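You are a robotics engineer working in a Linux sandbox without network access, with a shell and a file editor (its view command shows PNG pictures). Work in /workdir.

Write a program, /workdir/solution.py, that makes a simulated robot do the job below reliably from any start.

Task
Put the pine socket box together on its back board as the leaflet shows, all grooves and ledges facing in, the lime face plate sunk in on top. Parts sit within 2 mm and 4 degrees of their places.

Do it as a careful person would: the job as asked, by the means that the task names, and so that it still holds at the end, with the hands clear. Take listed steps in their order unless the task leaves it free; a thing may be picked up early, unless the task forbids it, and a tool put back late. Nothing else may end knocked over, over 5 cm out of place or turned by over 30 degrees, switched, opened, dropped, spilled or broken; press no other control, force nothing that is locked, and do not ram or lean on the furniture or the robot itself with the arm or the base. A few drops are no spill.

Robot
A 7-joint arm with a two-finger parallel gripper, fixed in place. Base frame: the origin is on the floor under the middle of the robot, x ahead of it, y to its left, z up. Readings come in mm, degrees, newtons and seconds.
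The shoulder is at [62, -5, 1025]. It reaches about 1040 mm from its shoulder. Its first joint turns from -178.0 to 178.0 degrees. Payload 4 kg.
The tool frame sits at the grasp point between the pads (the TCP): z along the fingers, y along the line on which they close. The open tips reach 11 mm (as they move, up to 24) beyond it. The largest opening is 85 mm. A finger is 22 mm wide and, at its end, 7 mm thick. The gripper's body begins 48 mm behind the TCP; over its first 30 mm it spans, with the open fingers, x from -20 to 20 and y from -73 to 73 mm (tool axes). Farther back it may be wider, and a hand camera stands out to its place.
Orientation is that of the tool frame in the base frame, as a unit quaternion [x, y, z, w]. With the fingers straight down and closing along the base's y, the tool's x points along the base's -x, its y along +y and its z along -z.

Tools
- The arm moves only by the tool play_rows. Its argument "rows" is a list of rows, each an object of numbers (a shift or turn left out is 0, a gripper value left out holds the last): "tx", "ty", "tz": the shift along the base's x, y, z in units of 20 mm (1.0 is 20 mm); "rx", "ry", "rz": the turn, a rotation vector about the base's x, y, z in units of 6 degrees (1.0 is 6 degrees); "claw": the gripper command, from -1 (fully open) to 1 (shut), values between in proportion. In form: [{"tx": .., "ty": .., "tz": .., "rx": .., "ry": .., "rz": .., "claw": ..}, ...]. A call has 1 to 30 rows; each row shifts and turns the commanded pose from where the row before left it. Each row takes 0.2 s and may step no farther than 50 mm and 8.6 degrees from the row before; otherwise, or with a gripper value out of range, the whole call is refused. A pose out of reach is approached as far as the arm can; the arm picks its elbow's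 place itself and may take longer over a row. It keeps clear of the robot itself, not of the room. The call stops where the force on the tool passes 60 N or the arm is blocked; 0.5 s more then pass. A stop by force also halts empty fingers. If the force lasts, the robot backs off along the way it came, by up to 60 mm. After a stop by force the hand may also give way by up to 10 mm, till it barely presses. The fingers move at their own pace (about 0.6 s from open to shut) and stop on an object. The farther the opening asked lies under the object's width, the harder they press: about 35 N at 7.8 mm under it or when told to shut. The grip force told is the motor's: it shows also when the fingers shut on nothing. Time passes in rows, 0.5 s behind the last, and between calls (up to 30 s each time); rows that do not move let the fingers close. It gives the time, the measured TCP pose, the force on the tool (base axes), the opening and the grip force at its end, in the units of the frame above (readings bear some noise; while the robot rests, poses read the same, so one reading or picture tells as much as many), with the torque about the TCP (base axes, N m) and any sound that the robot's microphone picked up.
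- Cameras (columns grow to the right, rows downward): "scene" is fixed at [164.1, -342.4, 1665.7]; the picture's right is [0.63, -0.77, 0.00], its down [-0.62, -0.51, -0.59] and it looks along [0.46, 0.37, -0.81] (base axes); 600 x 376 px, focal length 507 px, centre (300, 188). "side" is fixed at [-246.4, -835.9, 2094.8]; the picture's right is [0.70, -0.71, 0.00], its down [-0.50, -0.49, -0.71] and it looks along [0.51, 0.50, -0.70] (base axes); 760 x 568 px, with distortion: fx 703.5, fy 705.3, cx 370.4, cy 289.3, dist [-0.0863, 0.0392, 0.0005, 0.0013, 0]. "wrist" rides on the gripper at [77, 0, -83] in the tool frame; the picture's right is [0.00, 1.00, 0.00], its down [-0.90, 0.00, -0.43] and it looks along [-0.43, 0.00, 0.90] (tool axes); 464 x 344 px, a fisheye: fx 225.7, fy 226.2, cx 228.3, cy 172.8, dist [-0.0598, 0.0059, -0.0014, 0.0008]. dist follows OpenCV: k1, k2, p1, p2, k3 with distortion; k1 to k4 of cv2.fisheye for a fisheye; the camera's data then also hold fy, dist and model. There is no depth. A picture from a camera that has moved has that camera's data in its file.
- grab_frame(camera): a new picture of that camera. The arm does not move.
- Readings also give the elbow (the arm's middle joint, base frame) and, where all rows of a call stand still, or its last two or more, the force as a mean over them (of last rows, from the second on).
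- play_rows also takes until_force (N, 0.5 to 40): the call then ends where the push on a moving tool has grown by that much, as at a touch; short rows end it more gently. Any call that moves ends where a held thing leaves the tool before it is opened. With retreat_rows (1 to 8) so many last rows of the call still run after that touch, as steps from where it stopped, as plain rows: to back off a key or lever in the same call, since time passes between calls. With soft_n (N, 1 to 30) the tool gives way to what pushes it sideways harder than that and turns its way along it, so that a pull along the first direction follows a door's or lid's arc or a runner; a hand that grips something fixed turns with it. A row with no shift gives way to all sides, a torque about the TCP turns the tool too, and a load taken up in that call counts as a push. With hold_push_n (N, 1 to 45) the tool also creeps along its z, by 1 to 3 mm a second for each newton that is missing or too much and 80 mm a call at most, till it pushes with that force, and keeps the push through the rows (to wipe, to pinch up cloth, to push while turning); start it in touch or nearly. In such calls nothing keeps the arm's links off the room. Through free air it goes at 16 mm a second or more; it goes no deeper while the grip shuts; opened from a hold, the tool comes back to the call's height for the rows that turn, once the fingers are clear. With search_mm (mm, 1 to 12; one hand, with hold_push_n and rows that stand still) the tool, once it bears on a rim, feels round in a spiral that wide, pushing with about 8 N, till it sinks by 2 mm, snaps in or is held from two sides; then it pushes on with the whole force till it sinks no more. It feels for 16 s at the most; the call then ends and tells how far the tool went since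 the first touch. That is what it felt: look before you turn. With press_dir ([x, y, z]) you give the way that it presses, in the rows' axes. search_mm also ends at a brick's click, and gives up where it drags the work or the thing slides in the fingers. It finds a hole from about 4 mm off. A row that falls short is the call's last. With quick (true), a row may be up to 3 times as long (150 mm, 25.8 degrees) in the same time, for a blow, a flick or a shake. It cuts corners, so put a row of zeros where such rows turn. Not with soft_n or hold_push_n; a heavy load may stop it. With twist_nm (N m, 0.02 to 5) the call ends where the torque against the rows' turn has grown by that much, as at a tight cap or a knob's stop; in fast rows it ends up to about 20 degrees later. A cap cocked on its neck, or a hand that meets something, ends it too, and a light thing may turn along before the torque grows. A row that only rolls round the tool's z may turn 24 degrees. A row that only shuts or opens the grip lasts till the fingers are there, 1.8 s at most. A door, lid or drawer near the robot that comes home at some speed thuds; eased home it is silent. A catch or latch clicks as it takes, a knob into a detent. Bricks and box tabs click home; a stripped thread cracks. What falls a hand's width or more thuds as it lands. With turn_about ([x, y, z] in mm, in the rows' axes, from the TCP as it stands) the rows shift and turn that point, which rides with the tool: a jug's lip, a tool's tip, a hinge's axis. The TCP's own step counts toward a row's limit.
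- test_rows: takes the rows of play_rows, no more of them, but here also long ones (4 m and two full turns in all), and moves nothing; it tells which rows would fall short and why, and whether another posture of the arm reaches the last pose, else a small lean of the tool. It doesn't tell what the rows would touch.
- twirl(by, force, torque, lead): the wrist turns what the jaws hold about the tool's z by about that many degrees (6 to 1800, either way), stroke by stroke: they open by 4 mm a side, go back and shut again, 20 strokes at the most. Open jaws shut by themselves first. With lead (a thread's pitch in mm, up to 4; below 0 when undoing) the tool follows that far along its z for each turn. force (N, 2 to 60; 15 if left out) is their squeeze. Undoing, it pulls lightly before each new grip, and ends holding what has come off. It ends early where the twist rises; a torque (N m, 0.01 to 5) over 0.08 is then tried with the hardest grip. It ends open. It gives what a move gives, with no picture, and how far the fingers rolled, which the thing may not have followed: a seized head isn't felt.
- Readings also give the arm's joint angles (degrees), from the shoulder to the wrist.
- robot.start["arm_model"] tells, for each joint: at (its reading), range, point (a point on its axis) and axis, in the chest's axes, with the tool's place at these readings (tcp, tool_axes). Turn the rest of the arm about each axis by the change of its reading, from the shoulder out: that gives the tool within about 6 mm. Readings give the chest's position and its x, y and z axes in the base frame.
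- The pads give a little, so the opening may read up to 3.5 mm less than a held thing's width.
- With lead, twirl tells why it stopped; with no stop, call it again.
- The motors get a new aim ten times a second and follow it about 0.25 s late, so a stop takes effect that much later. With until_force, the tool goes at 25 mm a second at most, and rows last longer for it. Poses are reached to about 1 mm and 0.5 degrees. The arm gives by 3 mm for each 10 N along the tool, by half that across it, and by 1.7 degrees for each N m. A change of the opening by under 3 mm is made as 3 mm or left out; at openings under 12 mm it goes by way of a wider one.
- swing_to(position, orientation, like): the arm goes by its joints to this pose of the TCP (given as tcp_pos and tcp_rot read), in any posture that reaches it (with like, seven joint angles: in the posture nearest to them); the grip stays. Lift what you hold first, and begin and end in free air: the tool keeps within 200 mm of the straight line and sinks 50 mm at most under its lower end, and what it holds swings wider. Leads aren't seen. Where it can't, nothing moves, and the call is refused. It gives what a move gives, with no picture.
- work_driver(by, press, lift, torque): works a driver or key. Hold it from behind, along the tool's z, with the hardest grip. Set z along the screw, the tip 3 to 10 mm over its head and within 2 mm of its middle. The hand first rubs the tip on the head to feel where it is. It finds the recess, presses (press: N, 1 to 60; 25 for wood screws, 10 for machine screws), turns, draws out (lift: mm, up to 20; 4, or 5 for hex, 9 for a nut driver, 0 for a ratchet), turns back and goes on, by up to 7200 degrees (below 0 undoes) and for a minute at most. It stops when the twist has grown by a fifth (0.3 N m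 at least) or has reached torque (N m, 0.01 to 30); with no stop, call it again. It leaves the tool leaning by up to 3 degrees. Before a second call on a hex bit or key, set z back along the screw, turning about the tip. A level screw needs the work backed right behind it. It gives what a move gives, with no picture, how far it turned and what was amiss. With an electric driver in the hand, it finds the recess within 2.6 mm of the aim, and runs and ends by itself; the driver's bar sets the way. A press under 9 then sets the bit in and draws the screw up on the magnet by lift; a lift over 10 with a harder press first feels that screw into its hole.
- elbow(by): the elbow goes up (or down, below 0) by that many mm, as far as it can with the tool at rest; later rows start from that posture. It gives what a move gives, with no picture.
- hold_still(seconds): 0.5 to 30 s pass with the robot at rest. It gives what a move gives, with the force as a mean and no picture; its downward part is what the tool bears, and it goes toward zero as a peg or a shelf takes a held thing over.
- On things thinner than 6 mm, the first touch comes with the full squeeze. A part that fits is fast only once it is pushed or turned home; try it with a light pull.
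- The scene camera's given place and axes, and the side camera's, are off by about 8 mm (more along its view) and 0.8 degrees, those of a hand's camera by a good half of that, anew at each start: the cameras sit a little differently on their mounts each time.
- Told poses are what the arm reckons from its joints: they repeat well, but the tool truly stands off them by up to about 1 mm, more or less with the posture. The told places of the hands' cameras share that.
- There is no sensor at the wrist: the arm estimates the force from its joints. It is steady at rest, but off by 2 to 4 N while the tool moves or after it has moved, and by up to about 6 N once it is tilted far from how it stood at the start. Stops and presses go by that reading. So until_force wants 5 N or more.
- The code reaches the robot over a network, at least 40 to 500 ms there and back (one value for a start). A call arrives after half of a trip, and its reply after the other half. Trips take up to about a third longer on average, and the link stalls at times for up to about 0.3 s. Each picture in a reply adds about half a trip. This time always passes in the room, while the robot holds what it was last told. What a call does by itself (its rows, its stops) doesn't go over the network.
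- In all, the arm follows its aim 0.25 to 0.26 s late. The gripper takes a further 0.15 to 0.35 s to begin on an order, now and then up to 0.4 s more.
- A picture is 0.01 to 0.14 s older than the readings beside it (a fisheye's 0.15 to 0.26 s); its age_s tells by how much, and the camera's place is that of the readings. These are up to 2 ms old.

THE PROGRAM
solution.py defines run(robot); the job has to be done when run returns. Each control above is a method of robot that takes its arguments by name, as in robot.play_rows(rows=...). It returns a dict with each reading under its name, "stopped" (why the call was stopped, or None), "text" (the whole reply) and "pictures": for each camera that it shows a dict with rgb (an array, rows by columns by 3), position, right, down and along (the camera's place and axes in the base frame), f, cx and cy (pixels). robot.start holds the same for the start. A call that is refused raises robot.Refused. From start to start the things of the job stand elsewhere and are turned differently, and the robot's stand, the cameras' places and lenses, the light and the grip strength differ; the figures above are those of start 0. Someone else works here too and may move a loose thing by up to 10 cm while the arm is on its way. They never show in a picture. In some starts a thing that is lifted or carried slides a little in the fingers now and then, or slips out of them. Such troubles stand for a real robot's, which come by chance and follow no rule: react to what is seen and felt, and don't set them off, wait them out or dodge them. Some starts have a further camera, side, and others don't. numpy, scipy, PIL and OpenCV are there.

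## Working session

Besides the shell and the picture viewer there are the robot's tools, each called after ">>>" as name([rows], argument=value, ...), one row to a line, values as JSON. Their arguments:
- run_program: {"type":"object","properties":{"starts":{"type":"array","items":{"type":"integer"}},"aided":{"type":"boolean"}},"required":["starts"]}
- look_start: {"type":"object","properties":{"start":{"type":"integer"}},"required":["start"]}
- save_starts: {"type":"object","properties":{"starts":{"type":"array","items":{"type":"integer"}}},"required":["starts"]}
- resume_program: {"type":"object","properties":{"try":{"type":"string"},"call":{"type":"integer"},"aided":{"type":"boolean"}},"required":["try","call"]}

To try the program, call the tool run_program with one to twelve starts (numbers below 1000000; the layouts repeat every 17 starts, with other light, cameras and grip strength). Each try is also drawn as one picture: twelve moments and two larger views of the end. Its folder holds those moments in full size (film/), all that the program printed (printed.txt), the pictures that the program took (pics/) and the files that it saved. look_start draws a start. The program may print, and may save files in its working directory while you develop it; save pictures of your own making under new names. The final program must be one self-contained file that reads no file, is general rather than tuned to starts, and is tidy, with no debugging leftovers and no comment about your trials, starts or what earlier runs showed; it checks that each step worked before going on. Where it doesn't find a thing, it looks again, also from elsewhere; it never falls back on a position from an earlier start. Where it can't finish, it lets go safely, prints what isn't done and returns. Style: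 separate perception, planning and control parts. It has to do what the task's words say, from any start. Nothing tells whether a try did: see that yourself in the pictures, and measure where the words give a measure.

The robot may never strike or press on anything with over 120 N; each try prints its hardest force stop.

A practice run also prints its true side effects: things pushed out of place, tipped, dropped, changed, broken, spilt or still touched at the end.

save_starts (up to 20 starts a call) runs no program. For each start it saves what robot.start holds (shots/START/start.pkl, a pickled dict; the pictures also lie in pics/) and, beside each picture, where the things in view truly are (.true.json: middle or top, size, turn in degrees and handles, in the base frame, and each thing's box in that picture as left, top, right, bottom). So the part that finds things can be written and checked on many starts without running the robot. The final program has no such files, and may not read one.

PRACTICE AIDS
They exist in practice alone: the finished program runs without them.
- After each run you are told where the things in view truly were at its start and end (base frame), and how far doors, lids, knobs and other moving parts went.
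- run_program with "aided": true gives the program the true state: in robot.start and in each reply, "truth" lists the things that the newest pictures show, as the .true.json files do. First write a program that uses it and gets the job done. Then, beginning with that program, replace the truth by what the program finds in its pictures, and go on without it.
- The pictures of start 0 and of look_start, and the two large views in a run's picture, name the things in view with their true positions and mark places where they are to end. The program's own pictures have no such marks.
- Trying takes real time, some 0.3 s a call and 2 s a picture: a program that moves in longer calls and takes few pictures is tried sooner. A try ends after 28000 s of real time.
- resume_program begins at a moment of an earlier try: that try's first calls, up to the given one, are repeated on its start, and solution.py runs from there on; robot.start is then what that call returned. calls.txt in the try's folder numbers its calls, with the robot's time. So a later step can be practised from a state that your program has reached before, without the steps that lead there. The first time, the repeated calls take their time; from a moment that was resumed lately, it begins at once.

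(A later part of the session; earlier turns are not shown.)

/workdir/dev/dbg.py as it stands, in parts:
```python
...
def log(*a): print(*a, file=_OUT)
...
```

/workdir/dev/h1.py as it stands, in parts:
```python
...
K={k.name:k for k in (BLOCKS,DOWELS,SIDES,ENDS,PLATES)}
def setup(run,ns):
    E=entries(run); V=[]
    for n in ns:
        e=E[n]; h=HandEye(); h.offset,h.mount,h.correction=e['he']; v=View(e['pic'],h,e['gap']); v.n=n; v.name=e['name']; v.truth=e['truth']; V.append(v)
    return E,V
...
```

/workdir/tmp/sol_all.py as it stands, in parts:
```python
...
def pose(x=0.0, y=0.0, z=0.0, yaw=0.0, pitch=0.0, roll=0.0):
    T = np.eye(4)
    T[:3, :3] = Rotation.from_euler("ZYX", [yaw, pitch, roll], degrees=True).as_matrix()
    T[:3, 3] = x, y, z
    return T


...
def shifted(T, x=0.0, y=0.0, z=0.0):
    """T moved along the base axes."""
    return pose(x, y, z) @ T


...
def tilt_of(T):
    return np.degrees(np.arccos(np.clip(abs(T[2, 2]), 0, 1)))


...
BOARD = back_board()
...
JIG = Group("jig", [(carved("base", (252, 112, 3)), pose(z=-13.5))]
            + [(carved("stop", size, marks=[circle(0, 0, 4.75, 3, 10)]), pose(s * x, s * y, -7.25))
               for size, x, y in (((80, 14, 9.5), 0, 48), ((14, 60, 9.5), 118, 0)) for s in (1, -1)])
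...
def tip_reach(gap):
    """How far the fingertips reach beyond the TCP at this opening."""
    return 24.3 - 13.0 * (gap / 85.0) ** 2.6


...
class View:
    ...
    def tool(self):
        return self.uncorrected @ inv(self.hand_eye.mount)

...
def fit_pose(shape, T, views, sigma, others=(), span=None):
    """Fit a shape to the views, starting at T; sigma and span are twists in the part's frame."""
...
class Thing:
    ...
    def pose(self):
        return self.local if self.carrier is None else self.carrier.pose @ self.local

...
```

```bash
cd /workdir; cat src/b_fit.py src/c_find.py
```

```text
# ======================================================================
# Perception: pictures, and fitting shapes to their edges
# ======================================================================

class HandEye:
    """Relates the hand camera's told pose to the tool.

    told pose = offset * tool * mount, and true pose = tool * mount * correction.
    """

    def __init__(self):
        self.pairs = []
        self.offset, self.mount, self.correction = np.eye(4), np.eye(4), np.eye(4)

    def solve(self):
        """Offset and mount from the recorded pairs of tool pose and told camera pose."""
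        tools, cameras = (np.array(side) for side in zip(*self.pairs))
        design = np.vstack([np.c_[np.eye(3)[:, :2], T[:3, :3]] for T in tools] + [0.05 * np.eye(5)[:2]])
        values = np.linalg.lstsq(design, np.r_[(cameras - tools)[:, :3, 3].ravel(), 0, 0], rcond=None)[0]
        self.offset, self.mount = pose(*values[:2]), pose(*values[2:])
        self.mount[:3, :3] = Rotation.from_matrix((inv(tools) @ cameras)[:, :3, :3]).mean().as_matrix()


class View:
    """A picture from the hand camera, with its fisheye lens and its told pose."""

    def __init__(self, data, hand_eye, gap):
        self.hand_eye, self.gap = hand_eye, gap
        self.image = np.asarray(data["rgb"], np.float32)
        self.told = pose(*data["position"])
        axes = np.column_stack([data["right"], data["down"], data["along"]])
        self.told[:3, :3] = Rotation.from_matrix(axes).as_matrix()
        self.focal = np.array([data["f"], data.get("fy", data["f"])])
        self.centre = np.array([data["cx"], data["cy"]])
        self.dist = np.r_[data.get("dist", ()), np.zeros(4)]

    @cached_property
    def classes(self):
        return colour_classes(self.image)

    @property
    def uncorrected(self):
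        return inv(self.hand_eye.offset) @ self.told

    @property
    def camera(self):
        return self.uncorrected @ self.hand_eye.correction

    @property
    def tool(self):
        return self.uncorrected @ inv(self.hand_eye.mount)

    def project(self, points):
        """Pixels of points given in the camera's frame."""
        k, radius = self.dist, np.hypot(points[..., 0], points[..., 1]) + 1e-9
        angle = np.arctan2(radius, points[..., 2])
        a2 = angle * angle
        scale = angle * (1 + a2 * (k[0] + a2 * (k[1] + a2 * (k[2] + a2 * k[3])))) / radius
        return points[..., :2] * scale[..., None] * self.focal + self.centre

    def pixels(self, points):
        return self.project(apply(inv(self.camera), points))

    def rays(self, pixels):
        """The directions, in the base frame, in which some pixels look."""
        xy, angles = (pixels - self.centre) / self.focal, np.linspace(0, 1.5, 300)
        radii = (self.project(np.c_[np.sin(angles), 0 * angles, np.cos(angles)]) - self.centre) / self.focal
        angle = np.interp(norm(xy, axis=1), radii[:, 0], angles)[:, None]
        return np.hstack([unit(xy) * np.sin(angle), np.cos(angle)]) @ self.camera[:3, :3].T

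    def inside(self, pixels, margin=3):
        height, width = self.image.shape[:2]
        return (np.all((pixels > margin) & (pixels < [width - 1 - margin, height - 1 - margin]), -1)
                & (norm(pixels - self.centre, axis=-1) < 0.49 * width - margin))

    def unblocked(self, points, others=()):
        """Which points neither the hand nor the other things (shape, pose) hide."""
        eye = self.camera[:3, 3]
        blockers = [(finger_shadow(self.gap), self.tool)]
        blockers += [(grown(shape.boxes, 0.2), T) for shape, T in others]
        free = np.ones(len(points), bool)
        for boxes, T in blockers:
            free &= ~hidden_by(boxes, apply(inv(T), eye), apply(inv(T), points))
        return free


def sample(image, pixels, interpolation=cv2.INTER_LINEAR):
    pixels = pixels.astype(np.float32)
    return cv2.remap(image, pixels[..., 0], pixels[..., 1], interpolation)


class EdgeProbes:
    """Colour gradients across a shape's edges where one view should show them."""

    STEP = 0.25

    def __init__(self, view, shape, T, others, reach):
        self.view = view
        to_camera = inv(view.camera) @ T
        points, directions = shape.outline(inv(to_camera)[:3, 3])
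        pixels = view.project(apply(to_camera, points))
        tangents = view.project(apply(to_camera, points + directions)) - pixels
        keep = view.inside(pixels, 4) & (norm(tangents, axis=1) > 0.15) & view.unblocked(apply(T, points), others)
        self.points, self.pixels, tangents = points[keep], pixels[keep], unit(tangents[keep])
        self.normals = tangents[:, ::-1] * [1, -1]
        self.offsets = np.arange(-reach - 1, reach + 1.01, self.STEP)
        self.strength = np.zeros((len(self.points), len(self.offsets)))
        if keep.any():
            lines = self.pixels[:, None] + self.offsets[None, :, None] * self.normals[:, None]
            colours = sum(sample(view.image, lines + k * tangents[:, None], cv2.INTER_CUBIC) for k in (-1, 0, 1)) / 3
            slope = ndimage.gaussian_filter1d(colours, 2, axis=1, order=1, mode="nearest") / self.STEP
            self.strength = norm(slope, axis=2) * view.inside(lines, 2)

    def moved(self, to_camera):
        """How far each edge point moves along its normal at another camera-from-part pose."""
        return ((self.view.project(apply(to_camera, self.points)) - self.pixels) * self.normals).sum(1)

    def nearest(self, reach):
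        """Offset and strength of the likeliest edge on each probe."""
        g, rows = self.strength, np.arange(len(self.points))
        peak = np.zeros(g.shape, bool)
        peak[:, 3:-3] = (g[:, 3:-3] > g[:, 2:-4]) & (g[:, 3:-3] >= g[:, 4:-2])
        merit = peak * np.sqrt(g) * np.exp(-0.5 * (self.offsets / (0.8 * reach)) ** 2)
        best = np.clip(merit.argmax(1), 1, len(self.offsets) - 2)
        before, top, after = g[rows, best - 1], g[rows, best], g[rows, best + 1]
        fine = np.clip(0.5 * (before - after) / np.minimum(before - 2 * top + after, -1e-6), -1, 1)
        return self.offsets[best] + self.STEP * fine, top * (merit[rows, best] > 0)


@dataclass
class Fit:
    pose: np.ndarray
    support: float  # share of the expected edge points that the pictures show
    count: int      # number of expected edge points


EDGE_FLOOR = 4.0


def adjust(probe, to_camera, sigma, reaches):
    """Robust Gauss-Newton on edge distances.

    probe(x, reach) makes the probes at the values x; to_camera(x, view) is the part's pose in that camera.
    sigma is how far each value may be from zero.
    """
    x = np.zeros(len(sigma))
    for reach in reaches:
        rows, misses, strengths = [], [], []
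        for probes in probe(x, reach):
            offset, strength = probes.nearest(reach)
            steps = x + 0.01 * np.eye(len(x))
            rows.append(np.column_stack([probes.moved(to_camera(s, probes.view)) / 0.01 for s in steps]))
            misses.append(offset)
            strengths.append(strength)
        J, miss, strength = np.vstack(rows), np.concatenate(misses), np.concatenate(strengths)
        trust = np.minimum(strength / 20, 1) * (strength > EDGE_FLOOR) / 0.6 ** 2
        step = np.zeros(len(x))
        for _ in range(6):
            weight = trust / (1 + ((miss - J @ step) / max(0.35, reach / 4)) ** 2)
            normal = J.T @ (J * weight[:, None]) + np.diag(1 / np.square(sigma))
            step = np.linalg.solve(normal, J.T @ (weight * miss) - x / np.square(sigma))
        x = x + step
    agree = np.exp(-0.5 * ((miss - J @ step) / 0.7) ** 2) * np.clip(strength / EDGE_FLOOR - 0.5, 0, 1)
    return x, (float(agree.mean()) if len(agree) else 0.0), len(agree)


def search_pose(shape, T, views, span, others=()):
    """The best match on a grid of poses within +-span (a twist in the part's frame) round T."""
    axes = np.flatnonzero(span)
    for shrink in (1.0, 0.3):
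        moves = []
        for view in views:
            probes = EdgeProbes(view, shape, T, others, 0)
            moves.append(np.column_stack([probes.moved(inv(view.camera) @ T @ twist(0.01 * np.eye(6)[a])) / 0.01
                                          for a in axes]))
        if not sum(map(len, moves)):
            break
        extent = np.percentile(np.abs(np.vstack(moves)), 90, axis=0) * np.array(span)[axes] * shrink
        counts = np.clip(np.ceil(extent / 1.2), 1, 4 if len(axes) > 3 else 9).astype(int)
        grid = np.array(list(itertools.product(*[np.linspace(-1, 1, 2 * n + 1) for n in counts])))
        trials = grid * np.array(span)[axes] * shrink
        score = -0.03 * sum(map(len, moves)) * np.square(grid).mean(1)
        width = 1 + 2 * int(max(extent / counts) / 2 / EdgeProbes.STEP)
        for view, J in zip(views, moves):
            reach = int(min(extent.sum(), 45)) + 2
            probes = EdgeProbes(view, shape, T, others, reach)
            merit = ndimage.maximum_filter1d(probes.strength / (probes.strength + 15), width, axis=1)
            index = np.rint((trials @ J.T - probes.offsets[0]) / EdgeProbes.STEP).astype(int)
            score += merit[np.arange(len(J)), np.clip(index, 0, len(probes.offsets) - 1)].sum(1)
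        best = np.zeros(6)
        best[axes] = trials[score.argmax()]
        T = T @ twist(best)
    return T


def fit_pose(shape, T, views, sigma, others=(), span=None):
    """Fit a shape to the views, starting at T; sigma and span are twists in the part's frame."""
    start = T if span is None else search_pose(shape, T, views, span, others)
    x, support, count = adjust(
        lambda x, reach: [EdgeProbes(v, shape, start @ twist(x), others, reach) for v in views],
        lambda x, view: inv(view.camera) @ start @ twist(x), np.array(sigma, float), (3, 2, 1.5, 1.5))
    return Fit(start @ twist(x), support, count)


def calibrate(hand_eye, board, views, height_known):
    """Refine the hand camera's mount and the board's pose together from views at several turns of the hand.

    The board is first fitted in each view alone; how these fits differ gives a first value of the camera's shift.
    """
    hand_eye.solve()
    sigma = np.array([20, 20, 0.02 if height_known else 20, 0.02, 0.02, 5, 5, 5, 7, 0.8, 0.8, 0.8])
    fits = [fit_pose(BOARD, board, [view], (6, 6, 6, 1, 1, 2), span=(16, 16, 8, 0, 0, 2)) for view in views]
    weights = np.repeat([fit.support ** 6 for fit in fits], 3)
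    design = np.vstack([np.c_[np.eye(3), -view.camera[:3, :3]] for view in views]) * weights[:, None]
    seen = np.concatenate([(fit.pose - board)[:3, 3] for fit in fits]) * weights
    shifts = np.linalg.solve(design.T @ design + np.diag(1 / np.square(sigma[[0, 1, 2, 6, 7, 8]])), design.T @ seen)
    board = shifted(board, *shifts[:3]) @ pose(yaw=np.median([yaw_of(inv(board) @ fit.pose) for fit in fits]))
    before = hand_eye.correction @ pose(*shifts[3:])

    def probe(x, reach):
        hand_eye.correction = before @ twist(x[6:])
        return [EdgeProbes(v, BOARD, board @ twist(x[:6]), (), reach) for v in views]

    x, support, count = adjust(
        probe, lambda x, view: inv(view.uncorrected @ before @ twist(x[6:])) @ board @ twist(x[:6]),
        sigma, (6, 4, 3, 2, 2, 1.5, 1.5))
    hand_eye.correction = before @ twist(x[6:])
    return Fit(board @ twist(x[:6]), support, count)
# ======================================================================
# Perception: finding things on the table by colour and outline
# ======================================================================

GREEN, TAN, RED, LIME, WHITE, ANY = range(6)
WORKSPACE = (150, -900), (1150, 900)


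def ramp(value, zero, one):
    return np.clip((value - zero) / (one - zero), 0, 1)


def colour_classes(image):
    """How much each pixel looks like the table, pale wood, red wood, the face plate and paper.

    The table's green serves as the white balance.
    """
    logs = np.log(image + 5)
    red, blue = logs[..., 0] - logs[..., 1], logs[..., 2] - logs[..., 1]
    table = (red < -0.14) & (blue < -0.03) & (blue > -0.42) & (image[..., 1] > 30)
    level = 100.0
    if table.mean() > 0.02:
        red, blue = red - np.median(red[table]) - 0.26, blue - np.median(blue[table]) - 0.14
        level = np.median(image[..., 1][table])
    green = ramp(red, -0.07, -0.15) * ramp(blue, 0.0, -0.05) * ramp(blue, -0.55, -0.4)
    return np.dstack([
        green,
        ramp(red, -0.02, 0.08) * ramp(red, 0.42, 0.32) * ramp(blue, -0.08, -0.16),
        ramp(red, 0.24, 0.36),
        ramp(blue, -0.4, -0.6) * ramp(red, 0.1, 0.0),
        ramp(abs(red), 0.16, 0.1) * ramp(abs(blue + 0.04), 0.16, 0.1) * ramp(image[..., 1] / level, 1.3, 1.6),
        1 - green,
    ]).astype(np.float32)


class Overview:
    """Bird's-eye maps of the colour classes, made from several views."""

    def __init__(self, views, low, high, cell=2.0, others=()):
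        self.views, self.cell, self.others = views, cell, others
        self.grid = np.dstack(np.meshgrid(*(np.arange(a, b, cell) for a, b in zip(low, high))))

    def layer(self, z):
        """On a level plane: the mean classes, the most green that any view shows, and the number of views."""
        points = np.dstack([self.grid, np.full(self.grid.shape[:2], z)])
        coarse = points[1::3, 1::3]
        total, green, count = 0.0, 0.0, 0
        for view in self.views:
            pixels = view.pixels(points)
            free = view.unblocked(coarse.reshape(-1, 3), self.others).reshape(coarse.shape[:2])
            free = cv2.resize(free.astype(np.uint8), points.shape[1::-1], interpolation=cv2.INTER_NEAREST)
            seen = view.inside(pixels) & (free > 0)
            classes = sample(view.classes, pixels) * seen[..., None]
            total, green, count = total + classes, np.maximum(green, classes[..., GREEN]), count + seen
        return total / np.maximum(count, 1)[..., None], green, count

    def matches(self, heights, colour, inside, around, yaws):
        """Yields (score, pose), best first, where a stencil has the colour inside it and bare table around it.

        inside and around are masks at 1 mm a pixel, about their middle. The thing fills all the given heights.
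        """
        classes, greens, counts = zip(*(self.layer(z) for z in heights))
        seen = (np.min(counts, 0) > 0).astype(np.float32)
        filled = np.prod([0.7 * c[..., colour] + 0.3 * c[..., ANY] for c in classes], 0) ** (2 / len(heights))
        bare = 0.2 + 0.8 * np.max(greens, 0)
        side = 2 * int(norm(inside.shape) / self.cell / 2) + 1
        best, best_yaw = np.zeros(bare.shape), np.zeros(bare.shape)
        for yaw in yaws:
            turn = cv2.getRotationMatrix2D(tuple((np.array(inside.shape[::-1]) - 1) / 2), -yaw, 1 / self.cell)
            turn[:, 2] += (side - np.array(inside.shape[::-1])) / 2
            score = 1.0
            for layer, mask in ((filled, inside), (bare, around)):
                kernel = cv2.warpAffine(cv2.blur(mask.astype(np.float32), (2, 2)), turn, (side, side))
                total, share = (cv2.filter2D(values.astype(np.float32), -1, kernel / kernel.sum(),
                                             borderType=cv2.BORDER_CONSTANT) for values in (layer * seen, seen))
                score = score * total / np.maximum(0.9 * share + 0.1, 0.6)
            best_yaw[score > best] = yaw
            best = np.maximum(best, score)
        while best.max() > 0.15:
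            cell = np.unravel_index(best.argmax(), best.shape)
            T = pose(*self.grid[cell], heights[0], best_yaw[cell])
            yield best[cell], T
            local = (self.grid - self.grid[cell]) @ T[:2, :2]
            best[np.all(abs(local) < np.array(inside.shape[::-1]) / 2, 2)] = 0


def stencil(boxes, margin):
    """Masks of the boxes' footprint and of a band that runs round it at the margin."""
    half = np.ceil(np.abs(boxes).max(0)[[1, 3]] + margin + 6)
    x, y = np.meshgrid(*(np.arange(-h, h + 1) for h in half))
    inside = np.any([(x >= b[0]) & (x <= b[1]) & (y >= b[2]) & (y <= b[3]) for b in boxes], 0)
    distance = ndimage.distance_transform_edt(~inside)
    return inside, (distance > margin) & (distance <= margin + 5)


def table_height(views):
    """The height at which the views agree best on where the green top is."""
    overview = Overview(views, *WORKSPACE, 8.0)

    def agreement(z):
        classes, _, seen = overview.layer(z)
        green = classes[..., GREEN] * (seen > 1)
        return np.square(green).sum() / (green.sum() + 1)

    rough = max(np.arange(600.0, 881.0, 20.0), key=agreement)
    return max(rough + np.arange(-15.0, 16.0, 5.0), key=agreement)


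def find_table(views, z):
    """The green top as (shape, pose), or None; its x runs away from the robot."""
    overview = Overview(views, *WORKSPACE, 4.0)
    green = ndimage.binary_opening(overview.layer(z)[0][..., GREEN] > 0.3, iterations=3)
    labels, count = ndimage.label(ndimage.binary_dilation(green, iterations=9))
    if not count:
        return None
    cells = overview.grid[green & (labels == 1 + np.bincount(labels.ravel())[1:].argmax())]
    middle, _, yaw = cv2.minAreaRect(cells.astype(np.float32))
    T = pose(*middle, z, (yaw + 45) % 90 - 45)
    x, y = abs((cells - middle) @ T[:2, :2]).max(0)
    return Shape("table", [[-x, x, -y, y, -60, 0]]), T


def find_board(overview, z):
    """The pose of the board in its jig, on a table of about that height, or None."""
    for score, T in itertools.islice(overview.matches([z], ANY, *stencil(JIG.boxes, 3), range(0, 180, 2)), 1):
        T = search_pose(BOARD, shifted(T, z=5), overview.views, (8, 8, 14, 0, 0, 2))
        if score > 0.6:
            return fit_pose(BOARD, T, overview.views, (5, 5, 8, 0.05, 0.05, 3)).pose
    return None


def find_leaflet(overview, z):
    """The poses of the leaflet's face and of its back, from the foot of the white face; none if there is none."""
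    x, y = np.meshgrid(np.arange(-230, 231), np.arange(-20, 21))
    paper = (abs(x) < 208) & (y > 2) & (y < 14)
    table = (abs(x) < 225) & (y < -4) & (y > -14) | (abs(x) > 216) & (abs(y) < 10)
    for score, foot in itertools.islice(overview.matches([z], WHITE, paper, table, range(0, 360, 2)), 1):
        if score > 0.5:
            half = pose(z=LEAFLET.high[2])
            face = fit_pose(LEAFLET, foot @ pose(roll=-LEAFLET_LEAN) @ half, overview.views,
                            (5, 3, 0.3, 0.02, 0.02, 0.02), span=(8, 0, 0, 0, 0, 0)).pose
            return [face, face @ half @ pose(roll=2 * LEAFLET_LEAN) @ inv(half)]
    return []


def clearest(views, shape, T, others, count):
    """The views that show most of a thing, and from nearest."""
    points = apply(T, shape.filling)

    def worth(view):
        share = (view.inside(view.pixels(points)) & view.unblocked(points, others)).mean()
        return share / norm(view.camera[:3, 3] - T[:3, 3])

    return sorted(views, key=worth, reverse=True)[:count]


def likeness(kind, fit, views, others):
    """From 0 to 1: how well the outline and the colour in the views bear out a thing of this kind."""
    points, shares = apply(fit.pose, kind.shape.filling), []
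    for view in views:
        pixels = view.pixels(points)
        seen = view.inside(pixels) & view.unblocked(points, others)
        shares.append(sample(view.classes, pixels[None])[0, seen, kind.colour])
    shares = np.concatenate(shares)
    if len(shares) < 0.25 * len(points) or fit.count < 12:
        return 0.0
    return fit.support * min(1.0, shares.mean() / 0.7)


def fit_lying(kind, T, views, others, span=5.0):
    """Fit a thing near T. If it lies level, it can only shift sideways and turn about the vertical."""
    turn = np.degrees(span / max(kind.shape.high))
    if face_of(T) is None:
        return fit_pose(kind.shape, T, views, (3, 3, 3, 3, 3, 3), others, span=(span, span, span, 0, 0, 0))
    upward = np.round(abs(T[2, :3]))
    fit = fit_pose(kind.shape, T, views, np.r_[np.where(upward, 0.3, 4), np.where(upward, 5, 0.02)], others,
                   np.r_[span * (1 - upward), turn * upward])
    return Fit(at_height(fit.pose, T[2, 3]), fit.support, fit.count)


def best_fit(kind, T, views, others, turns=(), span=5.0):
    """(likeness, pose) of a thing near T, which may also be shifted along its length or turned by one of turns."""
    def trial(start, reach):
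        fit = fit_lying(kind, start, views, others, reach)
        return likeness(kind, fit, views, others), fit.pose

    best = trial(T, span)
    shifts = [pose(x) for x in (-24, -12, 12, 24)] if kind.shape is SIDE and abs(T[2, 0]) < 0.7 else []
    for moves, reach, lead in ((turns, 2.0, 0.0), (shifts, 6.5, 0.02), (turns if shifts else (), 2.0, 0.0)):
        rival = max((trial(best[1] @ move, reach) for move in moves), key=lambda match: match[0], default=best)
        best = rival if rival[0] > best[0] + lead else best
    return best


def find_things(kind, rest, views, region, others, count, turns=()):
    """(likeness, pose) of things of a kind, best first, apart from each other and from the other things.

    rest is the pose in which such a thing would lie over the origin.
    """
    boxes = turned(kind.shape.boxes, rest)
    top, bottom = boxes[:, 5].max(), boxes[:, 4].min()
    overview = Overview(views, *region, others=others)
    yaws = np.arange(0, 180, np.clip(200 / boxes[:, :4].max(), 2, 10))
    proposals = overview.matches([top - 1, (top + 3 * bottom) / 4], kind.colour, *stencil(boxes, 2.5), yaws)
    found = []
    for _, T in itertools.islice(proposals, count + 2):
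        T = at_height(T, 0) @ rest
        found.append(best_fit(kind, T, clearest(views, kind.shape, T, others, 4), others, turns, 7.0))
    taken, kept = [(shape.hull, T) for shape, T in others if shape not in (PLATE_REST, JIG)], []
    for score, T in sorted(found, key=lambda match: -match[0]):
        if Solids([(kind.shape.hull, T)]).gap_to(Solids(taken)) > -3:
            taken.append((kind.shape.hull, T))
            kept.append((score, T))
    return kept
```

```bash
cd /workdir/dev; cat lib.py ed.py br.sh; ls ../runs | tail -30; grep -n "hold v13[3-9]\|hold v14[0-3]" ../runs/033_start11/log.txt | cut -c1-260
```

```text
import sys, pickle, glob
_src = ''.join(open(f).read() for f in sorted(glob.glob('/workdir/src/*.py')))
open('/workdir/tmp/sol_all.py', 'w').write(_src)
sys.path.insert(0, '/workdir/tmp')
from sol_all import *
import warnings; warnings.filterwarnings("ignore", message="Gimbal")
np.set_printoptions(precision=2, suppress=True, linewidth=200)
def P4(T): return np.r_[T[:3, 3], Rotation.from_matrix(T[:3, :3]).as_euler('ZYX', degrees=True)]
def entries(run):
    L = []
    with open(f'/workdir/runs/{run}/views.pkl', 'rb') as f:
        while True:
            try: L.append(pickle.load(f))
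            except EOFError: return L
def load(run, last=True):
    L = entries(run); h = HandEye(); h.offset, h.mount, h.correction = L[-1]['he']; V = []
    for e in L:
        v = View(e['pic'], h, e['gap']); v.name = e['name']; v.n = e['n']; v.truth = e['truth']; v.read = e['tool']; V.append(v)
    return V
def overlay(v, items, S=2, col=None):
    im = cv2.resize(v.image.astype(np.uint8)[:, :, ::-1], None, fx=S, fy=S, interpolation=cv2.INTER_CUBIC)
    for k, (shape, T) in enumerate(items):
        p = EdgeProbes(v, shape, T, [o for j, o in enumerate(items) if j != k], 0)
        for u in p.pixels: cv2.circle(im, tuple(((u + .5) * S - .5).round().astype(int)), 1, col or [(255, 255, 0), (255, 0, 255), (0, 255, 255), (255, 0, 0)][k % 4], -1)
    cv2.putText(im, f'{getattr(v,"n","")} {getattr(v,"name","")}', (5, 20), 0, .6, (0, 255, 255), 2)
    return im
def mont(out, ims, cols):
    ims = list(ims)
    while len(ims) % cols: ims.append(ims[0] * 0)
    cv2.imwrite(out, np.vstack([np.hstack(ims[i:i + cols]) for i in range(0, len(ims), cols)]))
def topview(sc, extra=(), S=0.6):
    im=np.full((int(600*S),int(1200*S),3),255,np.uint8)
    def px(p): return np.c_[(600-p[:,1])*S,(980-p[:,0])*S].astype(np.int32)
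    items=[(sc.table[0],sc.table[1],(0,150,0))]+[(s,T,(0,0,0)) for s,T in sc.bodies()]+[(s,T,(0,0,255)) for s,T in extra]
    for s,T,c in items: cv2.polylines(im,[cv2.convexHull(px(apply(T,s.corners)))],True,c,1)
    return im
def edit(path, *pairs):
    path='/workdir/'+path; s=open(path).read()
    for old,new in pairs:
        if isinstance(old,tuple):
            a=s.index(old[0]); b=s.index(old[1],a) if old[1] else len(s); s=s[:a]+new+s[b:]
        else:
            assert s.count(old)==1,(s.count(old),old); s=s.replace(old,new)
    open(path,'w').write(s)
cd /workdir; date; for f in runs/$1*/log.txt; do echo == $f $(grep -c 'lower False' $f) $(grep -h FELT $f) $(tail -1 $f); grep -E '^!!|SEEK|FOUND|PRESS|DRAG|seated False|still .* False' $f | cut -c1-150; done
029_start90
030_start82
031_start65
031_start82
031_start91
031_start92
031_start93
031_start94
031_start95
031_start96
032_start118
032_start119
032_start120
032_start121
032_start122
032_start123
032_start124
032_start125
032_start126
032_start97
032_start98
032_start99
033_start1
033_start11
033_start13
033_start15
033_start3
033_start5
033_start7
033_start9
375:  hold v133 [ 0.14 -0.06 -0.88 -0.09  0.17  0.  ] 0.82/101 [ 0.07 -0.06 -1.26 -0.07  0.09  0.  ] 0.82/101 | true-mine [ 0.04 -0.19  1.29] yaw 0.3 tilt 1
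382:  hold v134 [-0.02  0.05 -1.03  0.15 -0.06  0.04] 0.83/101 [-0.1   0.05 -1.41  0.15 -0.13  0.05] 0.83/101 | true-mine [ 0.66 -0.18  0.83] yaw 0.3 tilt 1
390:  hold v135 [-1.22  0.3  -0.56  1.3   0.83 -0.29] 0.51/103 [-1.87  0.19 -6.    0.88 -0.42  0.08] 0.53/105 | true-mine [  1.52   0.21 -13.64] yaw 1.6 tilt 31
397:  hold v136 [-0.5   0.1  -0.97  0.06  0.17 -0.25] 0.53/100 [-2.45  0.19  1.86 -0.12 -1.04  0.02] 0.54/96 | true-mine [  1.77  -1.37 -14.42] yaw 1.6 tilt 33
404:  hold v137 [ 0.2   0.07 -0.37  0.25  0.17 -0.23] 0.52/104 [-2.39  0.06  1.68 -0.15 -3.81  0.23] 0.52/99 | true-mine [  1.87  -0.97 -12.94] yaw 1.3 tilt 33
411:  hold v138 [-1.35  0.11 -0.76  0.24  0.15  0.  ] 0.55/100 [-1.97  0.17  1.08  0.33  0.71 -0.09] 0.56/98 | true-mine [  2.8   -1.5  -13.44] yaw 1.3 tilt 33
418:  hold v139 [-0.66  0.11 -0.48  0.52 -0.25 -0.09] 0.53/99 [-0.2   0.07  1.59  0.55 -4.47 -0.16] 0.49/97 | true-mine [  4.37  -0.84 -15.02] yaw 1.2 tilt 34
425:  hold v140 [ 0.02 -0.11 -0.07 -0.19 -0.15  0.13] 0.54/100 [-0.54 -0.1   0.2  -0.15 -4.43  0.13] 0.56/100 | true-mine [  4.7   -0.83 -12.19] yaw 1.3 tilt 34
432:  hold v141 [ 0.2  -0.02 -0.83 -0.1   0.21 -0.09] 0.53/101 [-1.7   0.08  1.58  0.19 -3.48 -0.12] 0.51/96 | true-mine [  4.3   -0.92 -15.51] yaw 1.4 tilt 35
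439:  hold v142 [-0.15  0.05 -0.06  0.23 -0.26  0.09] 0.51/104 [-1.41  0.12  0.09  0.26 -4.04  0.02] 0.55/101 | true-mine [  4.59  -0.99 -13.56] yaw 1.4 tilt 35
446:  hold v143 [ 0.38 -0.15 -0.01 -0.4  -0.58  0.02] 0.57/103 [-0.37 -0.05  1.79 -0.29 -4.45 -0.06] 0.58/101 | true-mine [  4.14  -0.69 -12.24] yaw 2.2 tilt 35
```

```bash
cd /workdir; sed -n 362,396p runs/033_start11/log.txt | cut -c1-240
```

```text
  pick #742 cost 4.5 w12/36 low False final True at [421.91 157.19 783.43 104.87   8.    -0.  ]
    #744 t=1389 5 {'until_force': 8} p=[422.2 157.3 787.4] F=[ 1.1 -1.   0.8] gap=36.4  
  home_in err [ 0.24  0.01 -0.05] [ 0.39 -0.09 -0.03]
  hold v130 [-0.01  0.29  0.45  0.54  0.49 -0.12] 0.86/100 [ 0.18  0.24  1.01  0.39  0.44 -0.1 ] 0.85/100 | true-mine [ 0.17 -0.43  0.4 ] yaw 0.4 tilt 0
  hold v131 [-0.33 -0.16 -0.78 -0.55  0.07 -0.11] 0.91/101 [-0.38 -0.16 -1.05 -0.55  0.03 -0.12] 0.91/101 | true-mine [ 0.67 -0.04  0.87] yaw 0.2 tilt 1
  box [-0.48 -0.13 -0.    0.01] 0.73/666
  hold v132 [-0.13  0.06 -0.42  0.1   0.   -0.02] 0.83/101 [0.05 0.04 0.58 0.05 0.21 0.  ] 0.83/101 | true-mine [ 0.55 -0.89  1.98] yaw 0.2 tilt 1
  box [-0.31  0.29  0.   -0.07] 0.72/563
  home_in err [-0.18 -0.11  0.01] [-0.57  0.   -0.08]
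    #763 t=1411 10 {'until_force': 5} p=[569.7  17.3 837.5] F=[-0.2 -0.1  1.1] gap=12.0 stopped in row 10: the force on the tool changed by as much as was asked; the commanded pose now lies on the r 
    #764 t=1413 10 {'until_force': 7} p=[569.8  17.4 837.4] F=[ 1.5 -1.7 -0.2] gap=12.0 stopped in row 7: the force on the tool changed by as much as was asked; the commanded pose now lies on the ro 
  felt 1.66
  lower False [ 0.88  0.05 39.99 -0.07 -0.45  0.28]
  hold v133 [ 0.14 -0.06 -0.88 -0.09  0.17  0.  ] 0.82/101 [ 0.07 -0.06 -1.26 -0.07  0.09  0.  ] 0.82/101 | true-mine [ 0.04 -0.19  1.29] yaw 0.3 tilt 1
  box [ 0.3  -0.45 -0.   -0.02] 0.69/568
  home_in err [ 0.2  -0.11 -0.05] [ 0.23 -0.32  0.02]
    #772 t=1424 10 {'until_force': 5} p=[569.9  17.8 837.4] F=[ 0.5 -0.7  1.9] gap=12.0 stopped in row 9: the force on the tool changed by as much as was asked; the commanded pose now lies on the ro 
    #773 t=1426 10 {'until_force': 7} p=[570.3  17.9 837.3] F=[-1.7 -0.4  0.8] gap=12.0 stopped in row 8: the force on the tool changed by as much as was asked; the commanded pose now lies on the ro 
  felt 0.97
  lower False [ 1.12  0.18 39.99 -0.16 -0.22  0.2 ]
  hold v134 [-0.02  0.05 -1.03  0.15 -0.06  0.04] 0.83/101 [-0.1   0.05 -1.41  0.15 -0.13  0.05] 0.83/101 | true-mine [ 0.66 -0.18  0.83] yaw 0.3 tilt 1
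  box [-0.14  0.06  0.   -0.07] 0.73/567
!! CHAOS end piece in insert gap 12.0
  home_in err [0.1  0.29 0.05] [0.52 0.02 0.33]
    #783 t=1437 10 {'until_force': 5} p=[570.9  17.7 841.6] F=[-0.6 -0.5  0.7] gap=12.0 stopped in row 5: the force on the tool changed by as much as was asked; the commanded pose now lies on the ro 
    #784 t=1439 10 {'until_force': 7} p=[571.5  17.4 841.1] F=[ 0.8 -0.7  0.6] gap=12.0 stopped in row 7: the force on the tool changed by as much as was asked; the commanded pose now lies on the ro 
  felt -2.75
  lower False [ 1.67 -0.2  39.98  0.05 -0.41  0.1 ]
  hold v135 [-1.22  0.3  -0.56  1.3   0.83 -0.29] 0.51/103 [-1.87  0.19 -6.    0.88 -0.42  0.08] 0.53/105 | true-mine [  1.52   0.21 -13.64] yaw 1.6 tilt 31
  box [ 0.08 -0.48 -0.01  0.15] 0.65/568
  home_in err [-0.24 -0.18  0.18] [-0.22  0.01  0.24]
    #792 t=1450 10 {'until_force': 5} p=[570.6  19.  840.6] F=[-0.1 -0.9  0.8] gap=12.0 stopped in row 10: the force on the tool changed by as much as was asked; the commanded pose now lies on the r 
    #793 t=1452 10 {'until_force': 7} p=[570.3  19.3 839.5] F=[ 0.5 -2.1  0.7] gap=12.0 stopped in row 9: the force on the tool changed by as much as was asked; the commanded pose now lies on the ro 
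  felt 2.15
  lower False [ 1.01  0.6  39.99 -0.26 -0.41 -0.09]
```

```bash
cd /workdir/dev; cat > t9.py <<'EOF'
from h1 import *
def test(run, ns):
    E,V=setup(run,ns)
    for v in V:
        e=E[v.n]; held=[t for t in e['things'] if t[3]]
        if not held or held[0][0]=='dowel': continue
        kind=K[held[0][0]]; T=held[0][1]; b=e['board']
        others=[(K[t[0]].shape,t[1]) for t in e['things'] if not t[3]]+[(BOARD,b),(JIG,b)]
        local=inv(e['tool'])@T; T=v.tool@local
        closing=np.round(abs(local[1,:3])); sigma=np.r_[np.where(closing,0.5,1.5),np.where(closing,2,0.7)]
        f0=fit_pose(kind.shape,T,[v],sigma,others)
        pads=v.tool@pose(z=tip_reach(0)-10); t0=time.time(); R=[]
        for ang in (16,-16,32,-32,48,-48):
            for drop in (6,):
                f=fit_pose(kind.shape,shifted(pads@pose(pitch=ang)@inv(pads)@T,z=-drop),[v],sigma,others,np.r_[10*(1-closing),9*closing]); R.append((f.support,ang,f))
        R.sort(key=lambda r:-r[0]); f=R[0][2]
        name={'face plate':'lime face plate'}.get(kind.name,kind.name)
        tr=min([np.array(t['centre'])-f.pose[:3,3] for t in v.truth or [] if t['name']==name] or [np.zeros(3)],key=norm)
        print(v.n,kind.name,'base %.2f'%f0.support,[(round(s,2),a) for s,a,_ in R[:3]],'tilt %.1f'%tilt_of(f.pose),tr,'%.1fs'%(time.time()-t0))
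test('033_start11',range(130,143))
EOF
python3 t9.py
```

```text
130 end piece base 0.86 [(0.88, -16), (0.87, -32), (0.8, -48)] tilt 16.9 [ 1.55 -6.02 -4.58] 0.2s
131 end piece base 0.91 [(0.86, -32), (0.79, 16), (0.73, -16)] tilt 25.3 [ 8.56 -0.23 -5.82] 0.2s
132 end piece base 0.83 [(0.82, -16), (0.76, -32), (0.7, -48)] tilt 15.8 [ 7.67 -0.51  1.11] 0.2s
133 end piece base 0.82 [(0.79, -16), (0.78, -32), (0.76, 16)] tilt 16.0 [-2.75 -0.25 -0.64] 0.2s
134 end piece base 0.83 [(0.79, 16), (0.75, -16), (0.75, -32)] tilt 4.7 [ 1.55 -0.26  2.  ] 0.3s
135 end piece base 0.51 [(0.76, 48), (0.73, 32), (0.6, -16)] tilt 45.2 [ 1.45  0.69 -8.74] 0.2s
136 end piece base 0.53 [(0.69, 48), (0.62, -16), (0.6, -48)] tilt 46.1 [ 2.34 -0.57 -7.5 ] 0.3s
137 end piece base 0.52 [(0.65, 48), (0.64, -48), (0.62, -32)] tilt 46.7 [ 3.03 -0.2  -6.35] 0.2s
138 end piece base 0.55 [(0.61, -48), (0.6, -16), (0.6, -32)] tilt 38.5 [  7.38  -1.61 -20.4 ] 0.2s
139 end piece base 0.53 [(0.68, -48), (0.64, -32), (0.57, -16)] tilt 46.6 [ 12.75  -0.95 -22.49] 0.2s
140 end piece base 0.54 [(0.6, -32), (0.58, -48), (0.58, -16)] tilt 31.1 [  8.65  -1.09 -14.74] 0.2s
141 end piece base 0.53 [(0.57, -48), (0.56, -32), (0.55, -16)] tilt 38.1 [  8.55  -1.29 -20.48] 0.2s
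142 end piece base 0.51 [(0.59, 32), (0.58, 48), (0.58, -16)] tilt 31.2 [-0.12 -0.66 -7.7 ] 0.3s
```

```bash
cd /workdir; python3 - <<'EOF'
import glob,re,collections
C=collections.defaultdict(collections.Counter)
for f in sorted(glob.glob('runs/0[23][0-9]_*/log.txt')):
    kind=None;n=0
    for l in open(f):
        if l.startswith('MOUNT'): kind=l.split('#')[0][6:].strip(); n=0
        if l.startswith('  lower False'): n+=1
        if l.startswith('  lower True'): 
            C[kind][n]+=1
            if n>3: print(f,kind,n)
            n=0
        if 'does not go in' in l: print(f,l.strip()); n=0
for k,c in C.items(): print(k,sorted(c.items()))
EOF
grep -n "Setback\|Stuck\|CHAOS" runs/033_start5/log.txt | head -20
```

```text
runs/021_start55/log.txt !! Setback #332 v55 t=690 the dowel does not go in
runs/021_start55/log.txt !! Setback #511 v77 t=1011 the dowel does not go in
runs/021_start55/log.txt !! Setback #689 v99 t=1330 the dowel does not go in
runs/023_start62/log.txt dowel 4
runs/027_start75/log.txt dowel 7
runs/028_start78/log.txt end piece 6
runs/033_start11/log.txt end piece 13
runs/033_start15/log.txt end piece 11
dowel [(0, 212), (1, 14), (2, 2), (3, 2), (4, 1), (7, 1)]
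long side [(0, 106), (1, 3), (2, 1)]
end piece [(0, 82), (1, 8), (2, 2), (3, 1), (6, 1), (11, 1), (13, 1)]
face plate [(0, 44), (3, 1)]
40:!! CHAOS dowel in gauge gap 0.0
41:!! Setback #125 v24 t=247 the dowel has left the fingers
203:!! CHAOS end piece in insert gap 0.0
204:!! Setback #432 v80 t=728 the end piece has left the fingers
223:!! Setback #486 v88 t=893 the fingers missed the end piece
246:!! Stuck #689 v139 t=1411 the end piece was not found again
```

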